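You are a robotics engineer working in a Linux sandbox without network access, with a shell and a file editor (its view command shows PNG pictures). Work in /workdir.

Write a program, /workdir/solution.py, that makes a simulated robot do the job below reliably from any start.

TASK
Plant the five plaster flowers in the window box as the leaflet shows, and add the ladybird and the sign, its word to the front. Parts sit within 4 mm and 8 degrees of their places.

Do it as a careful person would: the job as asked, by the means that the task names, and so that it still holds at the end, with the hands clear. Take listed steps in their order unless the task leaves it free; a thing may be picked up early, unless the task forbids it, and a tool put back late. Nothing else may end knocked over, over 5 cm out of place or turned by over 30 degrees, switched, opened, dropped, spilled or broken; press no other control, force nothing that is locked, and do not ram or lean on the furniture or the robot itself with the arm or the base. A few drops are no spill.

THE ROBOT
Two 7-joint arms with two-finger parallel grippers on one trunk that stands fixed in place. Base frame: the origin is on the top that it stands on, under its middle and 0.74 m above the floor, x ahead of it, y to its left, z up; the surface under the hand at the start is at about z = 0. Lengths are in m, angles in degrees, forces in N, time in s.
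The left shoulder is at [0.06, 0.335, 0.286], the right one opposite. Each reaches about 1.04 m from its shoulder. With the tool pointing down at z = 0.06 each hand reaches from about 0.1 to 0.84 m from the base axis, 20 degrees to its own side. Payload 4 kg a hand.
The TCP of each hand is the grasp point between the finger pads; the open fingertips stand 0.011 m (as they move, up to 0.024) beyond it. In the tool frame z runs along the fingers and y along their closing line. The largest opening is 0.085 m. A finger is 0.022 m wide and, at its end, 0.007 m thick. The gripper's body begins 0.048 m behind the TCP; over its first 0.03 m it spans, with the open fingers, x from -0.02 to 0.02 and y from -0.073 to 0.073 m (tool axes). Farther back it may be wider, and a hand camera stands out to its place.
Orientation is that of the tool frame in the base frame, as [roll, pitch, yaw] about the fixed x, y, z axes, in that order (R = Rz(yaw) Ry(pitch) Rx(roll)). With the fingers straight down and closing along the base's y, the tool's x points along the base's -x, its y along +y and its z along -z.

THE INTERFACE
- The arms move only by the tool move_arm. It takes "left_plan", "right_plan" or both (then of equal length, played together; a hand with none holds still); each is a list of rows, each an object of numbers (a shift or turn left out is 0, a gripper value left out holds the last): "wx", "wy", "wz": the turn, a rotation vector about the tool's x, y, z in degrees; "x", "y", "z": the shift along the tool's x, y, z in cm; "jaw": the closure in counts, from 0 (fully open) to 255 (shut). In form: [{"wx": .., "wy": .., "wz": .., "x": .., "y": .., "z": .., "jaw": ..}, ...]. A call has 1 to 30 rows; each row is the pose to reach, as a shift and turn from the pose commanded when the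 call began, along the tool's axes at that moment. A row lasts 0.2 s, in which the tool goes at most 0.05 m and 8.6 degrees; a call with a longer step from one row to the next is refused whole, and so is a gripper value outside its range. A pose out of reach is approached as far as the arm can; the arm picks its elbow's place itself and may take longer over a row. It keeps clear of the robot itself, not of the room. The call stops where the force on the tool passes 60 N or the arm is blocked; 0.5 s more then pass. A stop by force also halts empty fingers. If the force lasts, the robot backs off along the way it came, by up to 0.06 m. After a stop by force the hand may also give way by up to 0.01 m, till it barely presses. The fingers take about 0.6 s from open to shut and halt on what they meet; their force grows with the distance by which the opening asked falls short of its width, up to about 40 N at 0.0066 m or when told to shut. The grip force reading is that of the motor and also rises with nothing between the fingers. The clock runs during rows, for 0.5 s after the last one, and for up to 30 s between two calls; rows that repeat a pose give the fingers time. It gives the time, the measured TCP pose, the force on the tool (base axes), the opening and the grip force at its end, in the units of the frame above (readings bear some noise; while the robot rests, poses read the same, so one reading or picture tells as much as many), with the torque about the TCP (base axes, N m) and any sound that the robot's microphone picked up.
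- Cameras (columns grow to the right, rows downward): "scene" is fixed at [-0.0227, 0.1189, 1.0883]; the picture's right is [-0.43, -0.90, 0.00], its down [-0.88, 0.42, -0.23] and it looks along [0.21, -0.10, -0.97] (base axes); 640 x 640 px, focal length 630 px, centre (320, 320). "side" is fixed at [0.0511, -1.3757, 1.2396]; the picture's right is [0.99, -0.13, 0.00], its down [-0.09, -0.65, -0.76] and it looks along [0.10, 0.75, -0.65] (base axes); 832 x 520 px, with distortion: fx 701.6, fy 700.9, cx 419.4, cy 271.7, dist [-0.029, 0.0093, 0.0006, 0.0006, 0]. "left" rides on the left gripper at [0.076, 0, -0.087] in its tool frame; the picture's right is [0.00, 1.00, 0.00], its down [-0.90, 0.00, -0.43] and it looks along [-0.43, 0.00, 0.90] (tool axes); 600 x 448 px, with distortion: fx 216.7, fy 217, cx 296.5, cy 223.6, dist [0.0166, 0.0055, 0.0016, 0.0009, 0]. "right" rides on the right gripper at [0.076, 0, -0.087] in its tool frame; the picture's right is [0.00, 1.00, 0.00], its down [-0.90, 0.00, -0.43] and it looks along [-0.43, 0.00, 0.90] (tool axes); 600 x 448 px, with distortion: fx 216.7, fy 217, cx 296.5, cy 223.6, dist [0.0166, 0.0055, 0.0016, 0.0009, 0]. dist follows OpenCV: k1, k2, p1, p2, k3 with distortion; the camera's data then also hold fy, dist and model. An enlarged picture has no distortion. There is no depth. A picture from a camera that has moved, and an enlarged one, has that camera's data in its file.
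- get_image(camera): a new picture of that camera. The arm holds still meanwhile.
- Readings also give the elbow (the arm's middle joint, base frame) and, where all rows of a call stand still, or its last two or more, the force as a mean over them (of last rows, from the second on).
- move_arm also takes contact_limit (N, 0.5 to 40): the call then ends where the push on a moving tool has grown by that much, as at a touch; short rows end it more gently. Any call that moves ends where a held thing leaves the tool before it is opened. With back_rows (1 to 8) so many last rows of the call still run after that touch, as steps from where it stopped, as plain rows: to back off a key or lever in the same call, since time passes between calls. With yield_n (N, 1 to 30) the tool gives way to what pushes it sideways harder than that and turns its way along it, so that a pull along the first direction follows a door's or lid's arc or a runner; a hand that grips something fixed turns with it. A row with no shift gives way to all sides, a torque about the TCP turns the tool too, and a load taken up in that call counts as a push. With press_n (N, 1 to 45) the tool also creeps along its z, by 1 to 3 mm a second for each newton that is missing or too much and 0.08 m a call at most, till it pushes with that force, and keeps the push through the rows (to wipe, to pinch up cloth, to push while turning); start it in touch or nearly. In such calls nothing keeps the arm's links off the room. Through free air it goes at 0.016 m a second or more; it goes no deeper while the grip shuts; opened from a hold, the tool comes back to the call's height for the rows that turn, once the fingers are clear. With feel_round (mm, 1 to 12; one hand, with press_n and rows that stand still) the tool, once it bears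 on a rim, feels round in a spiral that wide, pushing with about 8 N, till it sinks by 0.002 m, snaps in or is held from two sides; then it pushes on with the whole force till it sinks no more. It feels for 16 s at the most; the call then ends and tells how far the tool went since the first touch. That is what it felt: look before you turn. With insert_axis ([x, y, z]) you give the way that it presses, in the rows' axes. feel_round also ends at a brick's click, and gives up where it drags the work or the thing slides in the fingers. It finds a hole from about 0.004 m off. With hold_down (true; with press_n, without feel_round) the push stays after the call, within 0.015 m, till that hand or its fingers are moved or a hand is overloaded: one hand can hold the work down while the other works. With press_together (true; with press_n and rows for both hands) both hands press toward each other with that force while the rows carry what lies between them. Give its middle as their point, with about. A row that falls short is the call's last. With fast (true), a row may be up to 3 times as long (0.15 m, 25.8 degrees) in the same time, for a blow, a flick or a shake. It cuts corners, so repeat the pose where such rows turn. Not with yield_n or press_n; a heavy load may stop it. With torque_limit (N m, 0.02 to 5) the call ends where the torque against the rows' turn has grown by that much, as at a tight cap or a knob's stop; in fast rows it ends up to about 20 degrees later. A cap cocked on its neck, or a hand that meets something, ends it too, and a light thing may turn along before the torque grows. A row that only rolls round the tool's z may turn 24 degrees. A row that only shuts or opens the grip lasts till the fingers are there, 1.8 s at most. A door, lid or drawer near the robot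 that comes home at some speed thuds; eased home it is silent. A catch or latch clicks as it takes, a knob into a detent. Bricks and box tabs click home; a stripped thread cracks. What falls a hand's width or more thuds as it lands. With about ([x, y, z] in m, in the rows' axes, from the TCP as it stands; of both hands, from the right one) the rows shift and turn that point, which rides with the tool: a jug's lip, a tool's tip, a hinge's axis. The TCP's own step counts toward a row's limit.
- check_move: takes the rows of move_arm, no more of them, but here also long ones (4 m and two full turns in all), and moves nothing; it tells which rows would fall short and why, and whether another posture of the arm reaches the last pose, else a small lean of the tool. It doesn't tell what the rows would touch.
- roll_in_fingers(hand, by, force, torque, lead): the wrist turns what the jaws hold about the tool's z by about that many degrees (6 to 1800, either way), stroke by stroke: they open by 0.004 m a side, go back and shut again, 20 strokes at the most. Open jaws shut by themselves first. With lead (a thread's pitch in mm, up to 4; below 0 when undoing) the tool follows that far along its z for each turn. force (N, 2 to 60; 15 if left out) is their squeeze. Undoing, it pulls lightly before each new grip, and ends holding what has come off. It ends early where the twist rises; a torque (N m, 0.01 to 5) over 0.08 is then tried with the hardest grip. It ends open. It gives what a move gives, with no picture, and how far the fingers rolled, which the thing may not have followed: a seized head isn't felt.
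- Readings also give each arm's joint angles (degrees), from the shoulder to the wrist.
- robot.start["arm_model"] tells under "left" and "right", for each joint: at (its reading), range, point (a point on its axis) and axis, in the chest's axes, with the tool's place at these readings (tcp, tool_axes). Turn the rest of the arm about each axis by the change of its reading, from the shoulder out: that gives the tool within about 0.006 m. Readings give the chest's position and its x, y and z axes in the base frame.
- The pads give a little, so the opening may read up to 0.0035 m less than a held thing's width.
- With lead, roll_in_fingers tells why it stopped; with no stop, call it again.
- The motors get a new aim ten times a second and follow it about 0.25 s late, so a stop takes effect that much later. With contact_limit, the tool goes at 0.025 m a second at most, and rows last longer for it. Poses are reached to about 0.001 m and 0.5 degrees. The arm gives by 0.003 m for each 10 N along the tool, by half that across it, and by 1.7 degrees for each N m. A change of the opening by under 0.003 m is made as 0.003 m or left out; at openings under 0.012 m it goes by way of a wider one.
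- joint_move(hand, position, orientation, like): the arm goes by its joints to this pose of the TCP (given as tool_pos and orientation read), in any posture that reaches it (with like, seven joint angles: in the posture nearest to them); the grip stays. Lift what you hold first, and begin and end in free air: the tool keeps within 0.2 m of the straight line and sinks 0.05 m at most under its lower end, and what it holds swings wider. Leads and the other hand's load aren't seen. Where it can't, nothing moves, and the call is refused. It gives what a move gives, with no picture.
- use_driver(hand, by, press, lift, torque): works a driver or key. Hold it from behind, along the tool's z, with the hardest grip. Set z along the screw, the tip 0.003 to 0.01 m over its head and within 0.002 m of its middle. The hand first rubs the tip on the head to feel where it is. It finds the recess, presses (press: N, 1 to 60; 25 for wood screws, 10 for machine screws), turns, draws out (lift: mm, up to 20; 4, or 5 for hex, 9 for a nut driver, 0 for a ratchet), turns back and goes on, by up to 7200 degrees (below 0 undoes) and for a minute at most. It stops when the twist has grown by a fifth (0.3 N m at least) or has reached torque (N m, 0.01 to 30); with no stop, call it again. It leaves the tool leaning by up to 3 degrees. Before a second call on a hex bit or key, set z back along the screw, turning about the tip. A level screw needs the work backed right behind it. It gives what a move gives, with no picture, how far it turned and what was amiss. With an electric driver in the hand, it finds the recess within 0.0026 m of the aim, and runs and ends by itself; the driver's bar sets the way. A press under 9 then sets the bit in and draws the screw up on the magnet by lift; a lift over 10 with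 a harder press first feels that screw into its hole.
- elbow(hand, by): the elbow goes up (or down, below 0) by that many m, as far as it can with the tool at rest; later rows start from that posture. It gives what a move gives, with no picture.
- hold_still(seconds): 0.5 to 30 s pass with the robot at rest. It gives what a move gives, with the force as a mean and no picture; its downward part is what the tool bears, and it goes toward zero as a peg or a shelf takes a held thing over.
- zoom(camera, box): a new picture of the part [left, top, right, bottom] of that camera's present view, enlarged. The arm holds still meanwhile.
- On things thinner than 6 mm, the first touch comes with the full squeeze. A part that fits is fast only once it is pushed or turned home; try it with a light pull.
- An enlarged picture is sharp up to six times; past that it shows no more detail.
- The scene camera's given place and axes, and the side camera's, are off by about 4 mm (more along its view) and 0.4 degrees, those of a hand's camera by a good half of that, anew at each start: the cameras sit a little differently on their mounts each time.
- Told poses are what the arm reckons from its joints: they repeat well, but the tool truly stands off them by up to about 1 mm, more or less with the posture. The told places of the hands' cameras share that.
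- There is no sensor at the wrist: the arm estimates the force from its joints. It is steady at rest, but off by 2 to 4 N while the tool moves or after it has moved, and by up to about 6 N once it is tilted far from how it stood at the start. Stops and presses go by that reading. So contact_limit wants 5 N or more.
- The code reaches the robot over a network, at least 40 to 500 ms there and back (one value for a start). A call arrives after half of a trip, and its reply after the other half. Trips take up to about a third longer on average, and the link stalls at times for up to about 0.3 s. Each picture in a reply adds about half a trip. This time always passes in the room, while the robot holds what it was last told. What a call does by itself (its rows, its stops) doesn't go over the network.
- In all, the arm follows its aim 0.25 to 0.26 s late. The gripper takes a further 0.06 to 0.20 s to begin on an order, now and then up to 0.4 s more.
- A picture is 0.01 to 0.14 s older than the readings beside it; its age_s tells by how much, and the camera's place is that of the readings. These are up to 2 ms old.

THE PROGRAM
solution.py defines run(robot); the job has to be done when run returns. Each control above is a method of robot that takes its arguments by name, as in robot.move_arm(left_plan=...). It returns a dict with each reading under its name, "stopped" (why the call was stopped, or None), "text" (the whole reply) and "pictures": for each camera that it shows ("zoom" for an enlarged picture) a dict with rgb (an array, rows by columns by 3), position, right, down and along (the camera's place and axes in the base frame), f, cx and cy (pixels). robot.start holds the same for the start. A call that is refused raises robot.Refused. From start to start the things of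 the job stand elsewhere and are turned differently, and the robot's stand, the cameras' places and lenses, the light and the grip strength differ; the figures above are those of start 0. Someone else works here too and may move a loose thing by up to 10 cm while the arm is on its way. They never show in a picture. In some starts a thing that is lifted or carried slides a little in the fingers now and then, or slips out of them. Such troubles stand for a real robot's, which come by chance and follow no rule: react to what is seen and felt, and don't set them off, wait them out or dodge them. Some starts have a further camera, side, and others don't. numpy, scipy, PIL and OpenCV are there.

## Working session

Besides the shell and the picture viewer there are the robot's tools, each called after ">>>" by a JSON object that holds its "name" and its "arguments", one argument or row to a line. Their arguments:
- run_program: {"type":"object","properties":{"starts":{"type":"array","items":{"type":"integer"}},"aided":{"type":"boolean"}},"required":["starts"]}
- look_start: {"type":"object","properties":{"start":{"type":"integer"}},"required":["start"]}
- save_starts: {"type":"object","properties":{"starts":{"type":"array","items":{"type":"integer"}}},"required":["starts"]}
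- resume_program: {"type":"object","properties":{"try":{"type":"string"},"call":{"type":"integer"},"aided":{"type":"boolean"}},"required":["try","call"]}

Start 0 reads:
time: 0.0
left_tool_pos: [0.391, 0.2418, 0.3251]
left_orientation: [180.0, 0.0, 180.0]
left_wrist_force: [0.0, 0.0, 0.0]
left_ft_torque: [0.0, 0.0, 0.0]
left_width: 0.0852
left_grasp_force: 0.0
left_joint angles: [0.2, 5.5, -16.0, 97.6, 1.6, 77.0, 163.5]
left_elbow: [0.0991, 0.335, 0.7051]
right_tool_pos: [0.4332, -0.1542, 0.3388]
right_orientation: [180.0, 0.0, -180.0]
right_wrist_force: [0.0, 0.0, 0.0]
right_ft_torque: [0.0, 0.0, 0.0]
right_width: 0.0852
right_grasp_force: 0.1
right_joint angles: [-5.1, 18.6, -42.3, 83.4, 12.5, 82.8, 142.7]
right_elbow: [0.1889, -0.3481, 0.6859]
chest position: [0.0001, -0.0001, 0.286]
chest axes: [[1.0, 0.0, 0.0], [0.0, 1.0, 0.0], [0.0, 0.0, 1.0]]
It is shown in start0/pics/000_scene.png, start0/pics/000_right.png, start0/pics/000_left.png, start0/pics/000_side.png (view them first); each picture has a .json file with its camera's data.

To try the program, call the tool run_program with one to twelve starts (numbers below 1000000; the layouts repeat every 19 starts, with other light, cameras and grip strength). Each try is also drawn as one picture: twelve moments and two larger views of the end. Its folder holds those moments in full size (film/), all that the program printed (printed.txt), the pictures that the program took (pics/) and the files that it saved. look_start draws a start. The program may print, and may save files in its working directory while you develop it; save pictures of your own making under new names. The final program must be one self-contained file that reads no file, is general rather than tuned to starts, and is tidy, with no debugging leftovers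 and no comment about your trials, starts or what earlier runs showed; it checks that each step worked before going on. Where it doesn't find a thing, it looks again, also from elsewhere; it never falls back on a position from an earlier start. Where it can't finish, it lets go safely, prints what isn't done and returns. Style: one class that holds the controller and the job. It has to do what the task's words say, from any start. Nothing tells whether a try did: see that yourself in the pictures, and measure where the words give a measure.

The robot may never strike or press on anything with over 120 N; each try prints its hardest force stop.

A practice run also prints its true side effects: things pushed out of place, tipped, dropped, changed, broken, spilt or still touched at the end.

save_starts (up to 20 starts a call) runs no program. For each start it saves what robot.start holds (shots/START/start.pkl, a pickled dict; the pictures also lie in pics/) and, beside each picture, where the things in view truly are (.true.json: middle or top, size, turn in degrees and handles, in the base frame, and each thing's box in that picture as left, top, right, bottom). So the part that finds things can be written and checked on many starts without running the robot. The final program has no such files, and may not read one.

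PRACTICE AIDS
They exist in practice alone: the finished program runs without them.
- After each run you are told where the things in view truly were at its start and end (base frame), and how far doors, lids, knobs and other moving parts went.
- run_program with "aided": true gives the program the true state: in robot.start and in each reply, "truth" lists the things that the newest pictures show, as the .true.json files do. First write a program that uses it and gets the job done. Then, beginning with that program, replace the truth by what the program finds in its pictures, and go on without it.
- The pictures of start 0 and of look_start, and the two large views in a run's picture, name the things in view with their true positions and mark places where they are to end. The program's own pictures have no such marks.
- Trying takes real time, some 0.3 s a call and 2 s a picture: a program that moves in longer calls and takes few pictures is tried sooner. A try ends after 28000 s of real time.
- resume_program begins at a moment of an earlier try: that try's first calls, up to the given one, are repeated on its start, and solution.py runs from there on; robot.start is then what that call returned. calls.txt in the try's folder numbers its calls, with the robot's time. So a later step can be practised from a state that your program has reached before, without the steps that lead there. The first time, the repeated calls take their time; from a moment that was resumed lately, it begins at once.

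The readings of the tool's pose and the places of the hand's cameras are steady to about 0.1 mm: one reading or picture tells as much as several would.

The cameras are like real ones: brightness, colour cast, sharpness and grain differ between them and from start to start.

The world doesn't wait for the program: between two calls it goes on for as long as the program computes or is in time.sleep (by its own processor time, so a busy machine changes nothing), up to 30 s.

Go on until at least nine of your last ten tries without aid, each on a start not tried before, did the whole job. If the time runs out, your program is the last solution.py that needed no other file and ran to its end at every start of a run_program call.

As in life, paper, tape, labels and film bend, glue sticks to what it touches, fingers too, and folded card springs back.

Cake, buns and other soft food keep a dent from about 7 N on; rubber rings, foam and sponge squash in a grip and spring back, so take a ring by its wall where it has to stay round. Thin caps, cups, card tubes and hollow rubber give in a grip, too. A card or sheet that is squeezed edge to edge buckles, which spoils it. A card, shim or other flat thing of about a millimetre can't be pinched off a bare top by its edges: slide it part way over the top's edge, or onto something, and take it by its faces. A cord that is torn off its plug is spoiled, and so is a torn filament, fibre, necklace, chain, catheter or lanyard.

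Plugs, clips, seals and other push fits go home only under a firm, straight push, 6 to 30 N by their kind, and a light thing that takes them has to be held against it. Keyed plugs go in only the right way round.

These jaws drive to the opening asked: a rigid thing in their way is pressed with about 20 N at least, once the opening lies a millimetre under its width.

```bash
cd /workdir; ls -laR . | head -60; cat start0/pics/*.json; nproc; free -g; python3 -c "import cv2, scipy, numpy; print(cv2.__version__, scipy.__version__, numpy.__version__)"
```

```text
.:
total 16
drwxr-xr-x  4 agent agent 4096 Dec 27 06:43 .
drwxr-xr-x 22 root  root  4096 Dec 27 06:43 ..
drwxr-xr-x  2 agent agent 4096 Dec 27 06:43 pics
drwxr-xr-x  3 agent agent 4096 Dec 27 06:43 start0

./pics:
total 8
drwxr-xr-x 2 agent agent 4096 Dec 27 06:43 .
drwxr-xr-x 4 agent agent 4096 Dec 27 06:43 ..

./start0:
total 12
drwxr-xr-x 3 agent agent 4096 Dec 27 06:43 .
drwxr-xr-x 4 agent agent 4096 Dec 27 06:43 ..
drwxr-xr-x 2 agent agent 4096 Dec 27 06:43 pics

./start0/pics:
total 1916
drwxr-xr-x 2 agent agent   4096 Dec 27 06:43 .
drwxr-xr-x 3 agent agent   4096 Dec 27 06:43 ..
-rw-r--r-- 1 agent agent    272 Jan  1  1970 000_left.json
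-rw-r--r-- 1 agent agent 340586 Jan  1  1970 000_left.png
-rw-r--r-- 1 agent agent    273 Jan  1  1970 000_right.json
-rw-r--r-- 1 agent agent 348249 Jan  1  1970 000_right.png
-rw-r--r-- 1 agent agent    200 Jan  1  1970 000_scene.json
-rw-r--r-- 1 agent agent 637569 Jan  1  1970 000_scene.png
-rw-r--r-- 1 agent agent    275 Jan  1  1970 000_side.json
-rw-r--r-- 1 agent agent 601476 Jan  1  1970 000_side.png
{"position": [0.3159, 0.2424, 0.4125], "right": [0.0006, 1.0, 0.0036], "down": [0.9025, -0.0021, 0.4307], "along": [0.4307, 0.0029, -0.9025], "f": 216.7, "cx": 296.5, "cy": 223.6, "fy": 217.0, "dist": [0.0166, 0.0055, 0.0016, 0.0009, 0], "model": "radial", "age_s": 0.032}{"position": [0.3577, -0.1544, 0.4252], "right": [0.0009, 1.0, 0.0041], "down": [0.9023, -0.0026, 0.4311], "along": [0.4311, 0.0033, -0.9023], "f": 216.7, "cx": 296.5, "cy": 223.6, "fy": 217.0, "dist": [0.0166, 0.0055, 0.0016, 0.0009, 0], "model": "radial", "age_s": 0.019}{"position": [-0.0227, 0.1189, 1.0883], "right": [-0.4301, -0.9028, 0.0], "down": [-0.8782, 0.4184, -0.2318], "along": [0.2093, -0.0997, -0.9728], "f": 629.7, "cx": 320.0, "cy": 320.0, "age_s": 0.072}{"position": [0.0511, -1.3757, 1.2396], "right": [0.9914, -0.1309, 0.0], "down": [-0.0856, -0.6484, -0.7564], "along": [0.099, 0.7499, -0.6541], "f": 701.6, "cx": 419.4, "cy": 271.7, "fy": 700.9, "dist": [-0.029, 0.0093, 0.0006, 0.0006, 0], "model": "radial", "age_s": 0.044}2
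               total        used        free      shared  buff/cache   available
Mem:               3           0           3           0           0           3
Swap:              0           0           0
4.12.0 1.16.1 2.3.5
```

View /workdir/start0/pics/000_scene.png

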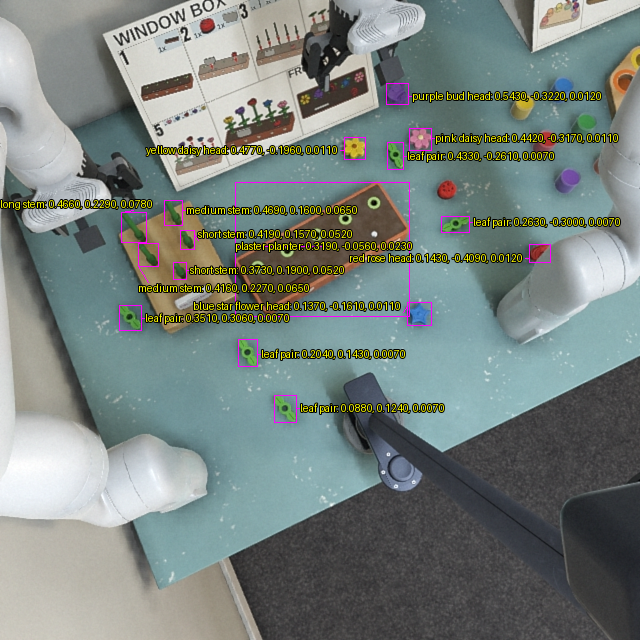

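View /workdir/start0/pics/000_right.png

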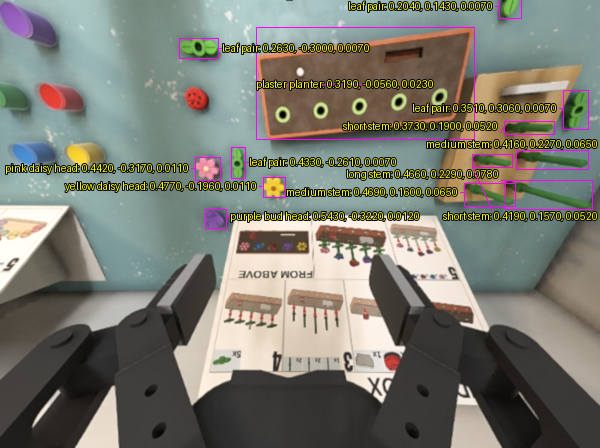

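View /workdir/start0/pics/000_left.png

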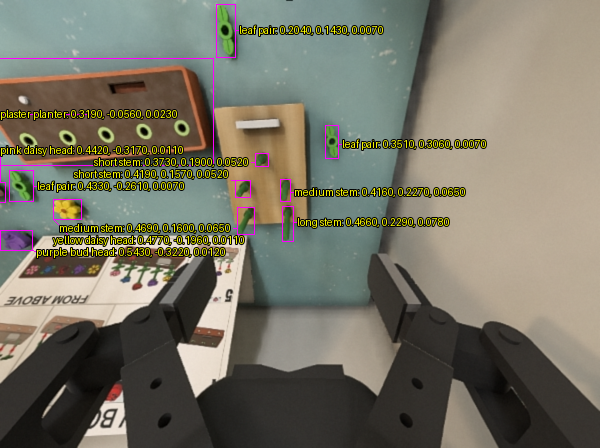

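View /workdir/start0/pics/000_side.png

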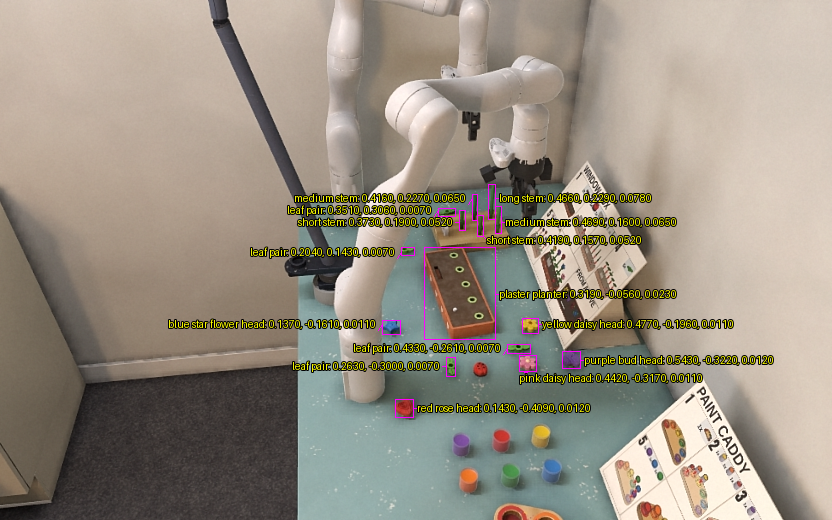

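>>> {"name": "save_starts", "arguments": {
  "starts": [0,1,2,3,4,5,6,7,8,9,10,11,12,13,14,15,16,17,18]
}}

```text
shots/0: start.pkl, pics/000_scene.true.json, pics/000_right.true.json, pics/000_left.true.json, pics/000_side.true.json
shots/1: start.pkl, pics/000_scene.true.json, pics/000_right.true.json, pics/000_left.true.json, pics/000_side.true.json
shots/2: start.pkl, pics/000_scene.true.json, pics/000_right.true.json, pics/000_left.true.json, pics/000_side.true.json
shots/3: start.pkl, pics/000_scene.true.json, pics/000_right.true.json, pics/000_left.true.json, pics/000_side.true.json
shots/4: start.pkl, pics/000_scene.true.json, pics/000_right.true.json, pics/000_left.true.json, pics/000_side.true.json
shots/5: start.pkl, pics/000_scene.true.json, pics/000_right.true.json, pics/000_left.true.json, pics/000_side.true.json
shots/6: start.pkl, pics/000_scene.true.json, pics/000_right.true.json, pics/000_left.true.json, pics/000_side.true.json
shots/7: start.pkl, pics/000_scene.true.json, pics/000_right.true.json, pics/000_left.true.json, pics/000_side.true.json
shots/8: start.pkl, pics/000_scene.true.json, pics/000_right.true.json, pics/000_left.true.json, pics/000_side.true.json
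shots/9: start.pkl, pics/000_scene.true.json, pics/000_right.true.json, pics/000_left.true.json, pics/000_side.true.json
shots/10: start.pkl, pics/000_scene.true.json, pics/000_right.true.json, pics/000_left.true.json, pics/000_side.true.json
shots/11: start.pkl, pics/000_scene.true.json, pics/000_right.true.json, pics/000_left.true.json, pics/000_side.true.json
shots/12: start.pkl, pics/000_scene.true.json, pics/000_right.true.json, pics/000_left.true.json, pics/000_side.true.json
shots/13: start.pkl, pics/000_scene.true.json, pics/000_right.true.json, pics/000_left.true.json, pics/000_side.true.json
shots/14: start.pkl, pics/000_scene.true.json, pics/000_right.true.json, pics/000_left.true.json, pics/000_side.true.json
shots/15: start.pkl, pics/000_scene.true.json, pics/000_right.true.json, pics/000_left.true.json, pics/000_side.true.json
shots/16: start.pkl, pics/000_scene.true.json, pics/000_right.true.json, pics/000_left.true.json, pics/000_side.true.json
shots/17: start.pkl, pics/000_scene.true.json, pics/000_right.true.json, pics/000_left.true.json, pics/000_side.true.json
shots/18: start.pkl, pics/000_scene.true.json, pics/000_right.true.json, pics/000_left.true.json, pics/000_side.true.json
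```

```bash
cd /workdir; ls -R shots/0 shots/1; cat shots/0/pics/000_scene.true.json; python3 -c "
import pickle
s=pickle.load(open('shots/0/start.pkl','rb'))
for k,v in s.items():
    if k=='pictures':
        for c,p in v.items():
            print(c,{kk:(vv if kk!='rgb' else vv.shape) for kk,vv in p.items()})
    else: print(k,':',v)
"
```

```text
shots/0:
pics
start.pkl

shots/0/pics:
000_left.json
000_left.png
000_left.true.json
000_right.json
000_right.png
000_right.true.json
000_scene.json
000_scene.png
000_scene.true.json
000_side.json
000_side.png
000_side.true.json

shots/1:
pics
start.pkl

shots/1/pics:
000_left.json
000_left.png
000_left.true.json
000_right.json
000_right.png
000_right.true.json
000_scene.json
000_scene.png
000_scene.true.json
000_side.json
000_side.png
000_side.true.json
{"time_s": 0.0, "things": [{"name": "plaster planter", "centre": [0.319, -0.056, 0.023], "size": [0.3, 0.112, 0.046], "yaw": -85.0, "tilt": 0, "foot_top_z": [0.0, 0.046], "box": [235, 182, 409, 316]}, {"name": "short stem", "centre": [0.373, 0.19, 0.052], "size": [0.016, 0.016, 0.088], "yaw": -87.0, "tilt": 0, "foot_top_z": [0.008, 0.096], "box": [173, 262, 186, 279]}, {"name": "leaf pair", "centre": [0.351, 0.306, 0.007], "size": [0.056, 0.021, 0.013], "yaw": -163.0, "tilt": 0, "foot_top_z": [0.0, 0.013], "box": [119, 305, 141, 330]}, {"name": "yellow daisy head", "centre": [0.477, -0.196, 0.011], "size": [0.042, 0.039, 0.023], "yaw": -93.0, "tilt": 0, "foot_top_z": [0.0, 0.023], "box": [344, 137, 365, 159]}, {"name": "medium stem", "centre": [0.469, 0.16, 0.065], "size": [0.016, 0.016, 0.114], "yaw": -87.0, "tilt": 0, "foot_top_z": [0.008, 0.122], "box": [164, 200, 182, 225]}, {"name": "leaf pair", "centre": [0.204, 0.143, 0.007], "size": [0.056, 0.021, 0.013], "yaw": 6.0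, "tilt": 0, "foot_top_z": [0.0, 0.013], "box": [238, 339, 257, 366]}, {"name": "purple bud head", "centre": [0.543, -0.322, 0.012], "size": [0.04, 0.044, 0.024], "yaw": 13.0, "tilt": 0, "foot_top_z": [0.0, 0.024], "box": [386, 83, 408, 104]}, {"name": "long stem", "centre": [0.466, 0.229, 0.078], "size": [0.016, 0.016, 0.14], "yaw": -87.0, "tilt": 0, "foot_top_z": [0.008, 0.148], "box": [121, 212, 146, 242]}, {"name": "leaf pair", "centre": [0.088, 0.124, 0.007], "size": [0.056, 0.021, 0.013], "yaw": -165.0, "tilt": 0, "foot_top_z": [0.0, 0.013], "box": [274, 395, 296, 422]}, {"name": "red rose head", "centre": [0.143, -0.409, 0.012], "size": [0.04, 0.039, 0.024], "yaw": -28.0, "tilt": 0, "foot_top_z": [0.0, 0.024], "box": [529, 244, 550, 262]}, {"name": "medium stem", "centre": [0.416, 0.227, 0.065], "size": [0.016, 0.016, 0.114], "yaw": -87.0, "tilt": 0, "foot_top_z": [0.008, 0.122], "box": [138, 243, 158, 266]}, {"name": "leaf pair", "centre": [0.433, -0.261, 0.007], "size": [0.056, 0.021, 0.013], "yaw": 177.0, "tilt": 0, "foot_top_z": [0.0, 0.013], "box": [387, 142, 403, 169]}, {"name": "blue star flower head", "centre": [0.137, -0.161, 0.011], "size": [0.041, 0.039, 0.022], "yaw": 169.0, "tilt": 0, "foot_top_z": [0.0, 0.023], "box": [407, 302, 431, 325]}, {"name": "short stem", "centre": [0.419, 0.157, 0.052], "size": [0.016, 0.016, 0.088], "yaw": -87.0, "tilt": 0, "foot_top_z": [0.008, 0.096], "box": [180, 230, 194, 249]}, {"name": "leaf pair", "centre": [0.263, -0.3, 0.007], "size": [0.056, 0.021, 0.013], "yaw": -90.0, "tilt": 0, "foot_top_z": [0.0, 0.013], "box": [441, 216, 469, 232]}, {"name": "pink daisy head", "centre": [0.442, -0.317, 0.011], "size": [0.042, 0.039, 0.023], "yaw": 15.0, "tilt": 0, "foot_top_z": [0.0, 0.023], "box": [409, 128, 431, 150]}]}stopped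 : None
text : time: 0.0
left_tool_pos: [0.391, 0.2418, 0.3251]
left_orientation: [180.0, 0.0, 180.0]
left_wrist_force: [0.0, 0.0, 0.0]
left_ft_torque: [0.0, 0.0, 0.0]
left_width: 0.0852
left_grasp_force: 0.0
left_joint angles: [0.2, 5.5, -16.0, 97.6, 1.6, 77.0, 163.5]
left_elbow: [0.0991, 0.335, 0.7051]
right_tool_pos: [0.4332, -0.1542, 0.3388]
right_orientation: [180.0, 0.0, -180.0]
right_wrist_force: [0.0, 0.0, 0.0]
right_ft_torque: [0.0, 0.0, 0.0]
right_width: 0.0852
right_grasp_force: 0.1
right_joint angles: [-5.1, 18.6, -42.3, 83.4, 12.5, 82.8, 142.7]
right_elbow: [0.1889, -0.3481, 0.6859]
chest position: [0.0001, -0.0001, 0.286]
chest axes: [[1.0, 0.0, 0.0], [0.0, 1.0, 0.0], [0.0, 0.0, 1.0]]
time : 0.0
left_tool_pos : [0.391, 0.2418, 0.3251]
left_orientation : [180.0, 0.0, 180.0]
left_wrist_force : [0.0, 0.0, 0.0]
left_ft_torque : [0.0, 0.0, 0.0]
left_width : 0.0852
left_grasp_force : 0.0
left_joint angles : [0.2, 5.5, -16.0, 97.6, 1.6, 77.0, 163.5]
left_elbow : [0.0991, 0.335, 0.7051]
right_tool_pos : [0.4332, -0.1542, 0.3388]
right_orientation : [180.0, 0.0, -180.0]
right_wrist_force : [0.0, 0.0, 0.0]
right_ft_torque : [0.0, 0.0, 0.0]
right_width : 0.0852
right_grasp_force : 0.1
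right_joint angles : [-5.1, 18.6, -42.3, 83.4, 12.5, 82.8, 142.7]
right_elbow : [0.1889, -0.3481, 0.6859]
chest position : [0.0001, -0.0001, 0.286]
chest axes : [[1.0, 0.0, 0.0], [0.0, 1.0, 0.0], [0.0, 0.0, 1.0]]
scene {'position': array([-0.0227,  0.1189,  1.0883]), 'right': array([-0.4301, -0.9028,  0.    ]), 'down': array([-0.8782,  0.4184, -0.2318]), 'along': array([ 0.2093, -0.0997, -0.9728]), 'f': 629.7, 'cx': 320.0, 'cy': 320.0, 'age_s': 0.072, 'rgb': (640, 640, 3)}
right {'position': array([ 0.3577, -0.1544,  0.4252]), 'right': array([9.0e-04, 1.0e+00, 4.1e-03]), 'down': array([ 0.9023, -0.0026,  0.4311]), 'along': array([ 0.4311,  0.0033, -0.9023]), 'f': 216.7, 'cx': 296.5, 'cy': 223.6, 'fy': 217.0, 'dist': array([0.0166, 0.0055, 0.0016, 0.0009, 0.    ]), 'model': 'radial', 'age_s': 0.019, 'rgb': (448, 600, 3)}
left {'position': array([0.3159, 0.2424, 0.4125]), 'right': array([6.0e-04, 1.0e+00, 3.6e-03]), 'down': array([ 0.9025, -0.0021,  0.4307]), 'along': array([ 0.4307,  0.0029, -0.9025]), 'f': 216.7, 'cx': 296.5, 'cy': 223.6, 'fy': 217.0, 'dist': array([0.0166, 0.0055, 0.0016, 0.0009, 0.    ]), 'model': 'radial', 'age_s': 0.032, 'rgb': (448, 600, 3)}
side {'position': array([ 0.0511, -1.3757,  1.2396]), 'right': array([ 0.9914, -0.1309,  0.    ]), 'down': array([-0.0856, -0.6484, -0.7564]), 'along': array([ 0.099 ,  0.7499, -0.6541]), 'f': 701.6, 'cx': 419.4, 'cy': 271.7, 'fy': 700.9, 'dist': array([-0.029 ,  0.0093,  0.0006,  0.0006,  0.    ]), 'model': 'radial', 'age_s': 0.044, 'rgb': (520, 832, 3)}
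arm_model : {'left': {'at': [0.22, 5.55, -15.98, 97.62, 1.56, 77.03, 163.5], 'range': [[-175.0, 175.0], [-126.0, 126.0], [-175.0, 175.0], [2.0, 145.0], [-175.0, 175.0], [-117.0, 117.0], [-175.0, 175.0]], 'point': [[0.06, 0.33, -0.1283], [0.06, 0.3354, 0.0], [0.0804, 0.3417, 0.2094], [0.0989, 0.3355, 0.419], [0.2919, 0.2717, 0.3725], [0.3909, 0.2422, 0.3488], [0.3909, 0.242, 0.1813]], 'axis': [[0.0, 0.0, -1.0], [0.0039, 1.0, 0.0], [0.0966, -0.0004, 0.9953], [0.2778, 0.9603, -0.0266], [0.9345, -0.2766, -0.224], [0.2838, 0.9589, 0.0], [0.0004, -0.0001, -1.0]], 'slides': [False, False, False, False, False, False, False], 'tcp': [0.391, 0.242, 0.0393], 'tool_axes': [[-1.0, -0.0003, -0.0004], [-0.0003, 1.0, -0.0001], [0.0004, -0.0001, -1.0]]}, 'right': {'at': [-5.07, 18.56, -42.31, 83.35, 12.48, 82.83, 142.69], 'range': [[-175.0, 175.0], [-126.0, 126.0], [-175.0, 175.0], [2.0, 145.0], [-175.0, 175.0], [-117.0, 117.0], [-175.0, 175.0]], 'point': [[0.06, -0.33, -0.1283], [0.0595, -0.3354, 0.0], [0.1257, -0.3476, 0.1995], [0.1887, -0.3485, 0.4003], [0.3496, -0.2181, 0.3758], [0.4331, -0.1543, 0.3627], [0.4331, -0.1541, 0.1952]], 'axis': [[0.0, 0.0, 1.0], [0.0884, 0.9961, 0.0], [-0.317, 0.0281, -0.948], [-0.5703, 0.7931, 0.2142], [-0.7894, -0.6012, 0.1241], [-0.6059, 0.7956, -0.0001], [-0.0006, -0.0003, 1.0]], 'slides': [False, False, False, False, False, False, False], 'tcp': [0.4332, -0.1541, 0.0532], 'tool_axes': [[-1.0, 0.0004, -0.0006], [0.0004, 1.0, 0.0003], [0.0006, 0.0003, -1.0]]}}
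```

```bash
cd /workdir; mkdir -p v; cat > mont.py <<'E'
import pickle,sys,numpy as np,cv2
from PIL import Image
ims=[]
for i in range(19):
    s=pickle.load(open(f'shots/{i}/start.pkl','rb'))
    im=s['pictures']['scene']['rgb'].copy()
    cv2.putText(im,str(i),(10,40),0,1.3,(255,0,0),3)
    ims.append(im)
    print(i,list(s['pictures']),s['left_tool_pos'],s['right_tool_pos'],s['chest position'],s['pictures']['scene']['position'],s['pictures']['scene']['f'],s['pictures']['right']['f'],s['pictures']['left']['f'], s['pictures']['right']['rgb'].shape)
ims.append(ims[0]*0)
for k in range(0,20,4):
    a=ims[k:k+4]
    Image.fromarray(np.vstack([np.hstack(a[:2]),np.hstack(a[2:])])).save(f'v/m{k//4}.png')
E
python3 mont.py
```

```text
0 ['scene', 'right', 'left', 'side'] [0.391, 0.2418, 0.3251] [0.4332, -0.1542, 0.3388] [0.0001, -0.0001, 0.286] [-0.0227  0.1189  1.0883] 629.7 216.7 216.7 (448, 600, 3)
1 ['scene', 'right', 'left', 'side'] [0.5151, 0.358, 0.2765] [0.4307, -0.1614, 0.281] [0.0, 0.0001, 0.2856] [ 0.0339 -0.0437  1.0987] 677.9 216.7 216.7 (448, 600, 3)
2 ['scene', 'right', 'left', 'side'] [0.422, 0.464, 0.2984] [0.373, 0.0471, 0.2937] [-0.0002, 0.0001, 0.2858] [-0.1716  0.039   1.1206] 739.5 216.7 216.7 (448, 600, 3)
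3 ['scene', 'right', 'left', 'side'] [0.4265, 0.1721, 0.2595] [0.4485, -0.3072, 0.329] [0.0, -0.0001, 0.2858] [-0.0076  0.1735  1.0253] 676.6 216.7 216.7 (448, 600, 3)
4 ['scene', 'right', 'left', 'side'] [0.4775, 0.4517, 0.3304] [0.3714, -0.0565, 0.3147] [0.0, -0.0, 0.2858] [-0.0612  0.1519  1.0754] 683.1 216.7 216.7 (448, 600, 3)
5 ['scene', 'right', 'left', 'side'] [0.4783, 0.2581, 0.2658] [0.3651, -0.0906, 0.3546] [0.0, -0.0001, 0.2858] [-0.0132  0.0478  1.0966] 675.4 216.7 216.7 (448, 600, 3)
6 ['scene', 'right', 'left', 'side'] [0.4244, 0.1777, 0.3309] [0.4167, -0.1955, 0.3583] [-0.0, 0.0002, 0.2857] [0.0582 0.0194 1.0854] 662.2 216.7 216.7 (448, 600, 3)
7 ['scene', 'right', 'left', 'side'] [0.4127, 0.2028, 0.3277] [0.4214, -0.1839, 0.3269] [0.0001, 0.0, 0.2858] [ 0.059  -0.149   1.0235] 613.3 216.7 216.7 (448, 600, 3)
8 ['scene', 'right', 'left', 'side'] [0.4423, 0.126, 0.2672] [0.4247, -0.1758, 0.3306] [0.0, 0.0001, 0.2858] [0.0625 0.0882 0.9751] 717.0 216.7 216.7 (448, 600, 3)
9 ['scene', 'right', 'left', 'side'] [0.5139, 0.4091, 0.2668] [0.3748, -0.0319, 0.2987] [-0.0001, -0.0, 0.2858] [0.1306 0.0111 1.0525] 787.0 216.7 216.7 (448, 600, 3)
10 ['scene', 'right', 'left', 'side'] [0.4197, 0.4165, 0.3366] [0.3759, 0.0192, 0.2916] [0.0001, 0.0001, 0.2859] [-0.0573  0.0619  1.0506] 575.8 216.7 216.7 (448, 600, 3)
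11 ['scene', 'right', 'left', 'side'] [0.4764, 0.352, 0.3027] [0.4546, -0.0695, 0.2657] [0.0001, -0.0001, 0.2858] [0.0636 0.1405 1.107 ] 547.7 216.7 216.7 (448, 600, 3)
12 ['scene', 'right', 'left', 'side'] [0.4024, 0.2228, 0.3082] [0.373, -0.0486, 0.3395] [-0.0001, -0.0001, 0.2859] [-0.0951 -0.0018  0.806 ] 277.3 216.7 216.7 (448, 600, 3)
13 ['scene', 'right', 'left', 'side'] [0.4469, 0.3089, 0.3253] [0.4518, -0.0857, 0.2577] [0.0001, 0.0002, 0.2859] [0.5322 0.024  1.0231] 662.1 216.7 216.7 (448, 600, 3)
14 ['scene', 'right', 'left', 'side'] [0.4003, 0.5936, 0.3297] [0.3703, 0.0655, 0.2632] [0.0002, -0.0002, 0.2859] [0.481  0.0464 1.3969] 879.2 216.7 216.7 (448, 600, 3)
15 ['scene', 'right', 'left', 'side'] [0.408, 0.4755, 0.322] [0.3762, 0.0051, 0.2852] [0.0, 0.0, 0.2858] [-0.0279  0.0367  1.0786] 652.0 216.7 216.7 (448, 600, 3)
16 ['scene', 'right', 'left', 'side'] [0.3411, 0.1587, 0.3585] [0.4201, -0.1868, 0.3333] [-0.0001, 0.0, 0.2858] [ 0.0663 -0.0482  1.0322] 655.7 216.7 216.7 (448, 600, 3)
17 ['scene', 'right', 'left', 'side'] [0.4988, 0.4411, 0.3488] [0.456, -0.06, 0.268] [-0.0001, 0.0001, 0.2857] [-0.0332 -0.041   1.0933] 667.4 216.7 216.7 (448, 600, 3)
18 ['scene', 'right', 'left', 'side'] [0.4878, 0.3944, 0.3514] [0.3608, -0.1065, 0.3499] [-0.0001, 0.0002, 0.2858] [-0.0899  0.0041  1.0801] 687.4 216.7 216.7 (448, 600, 3)
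```

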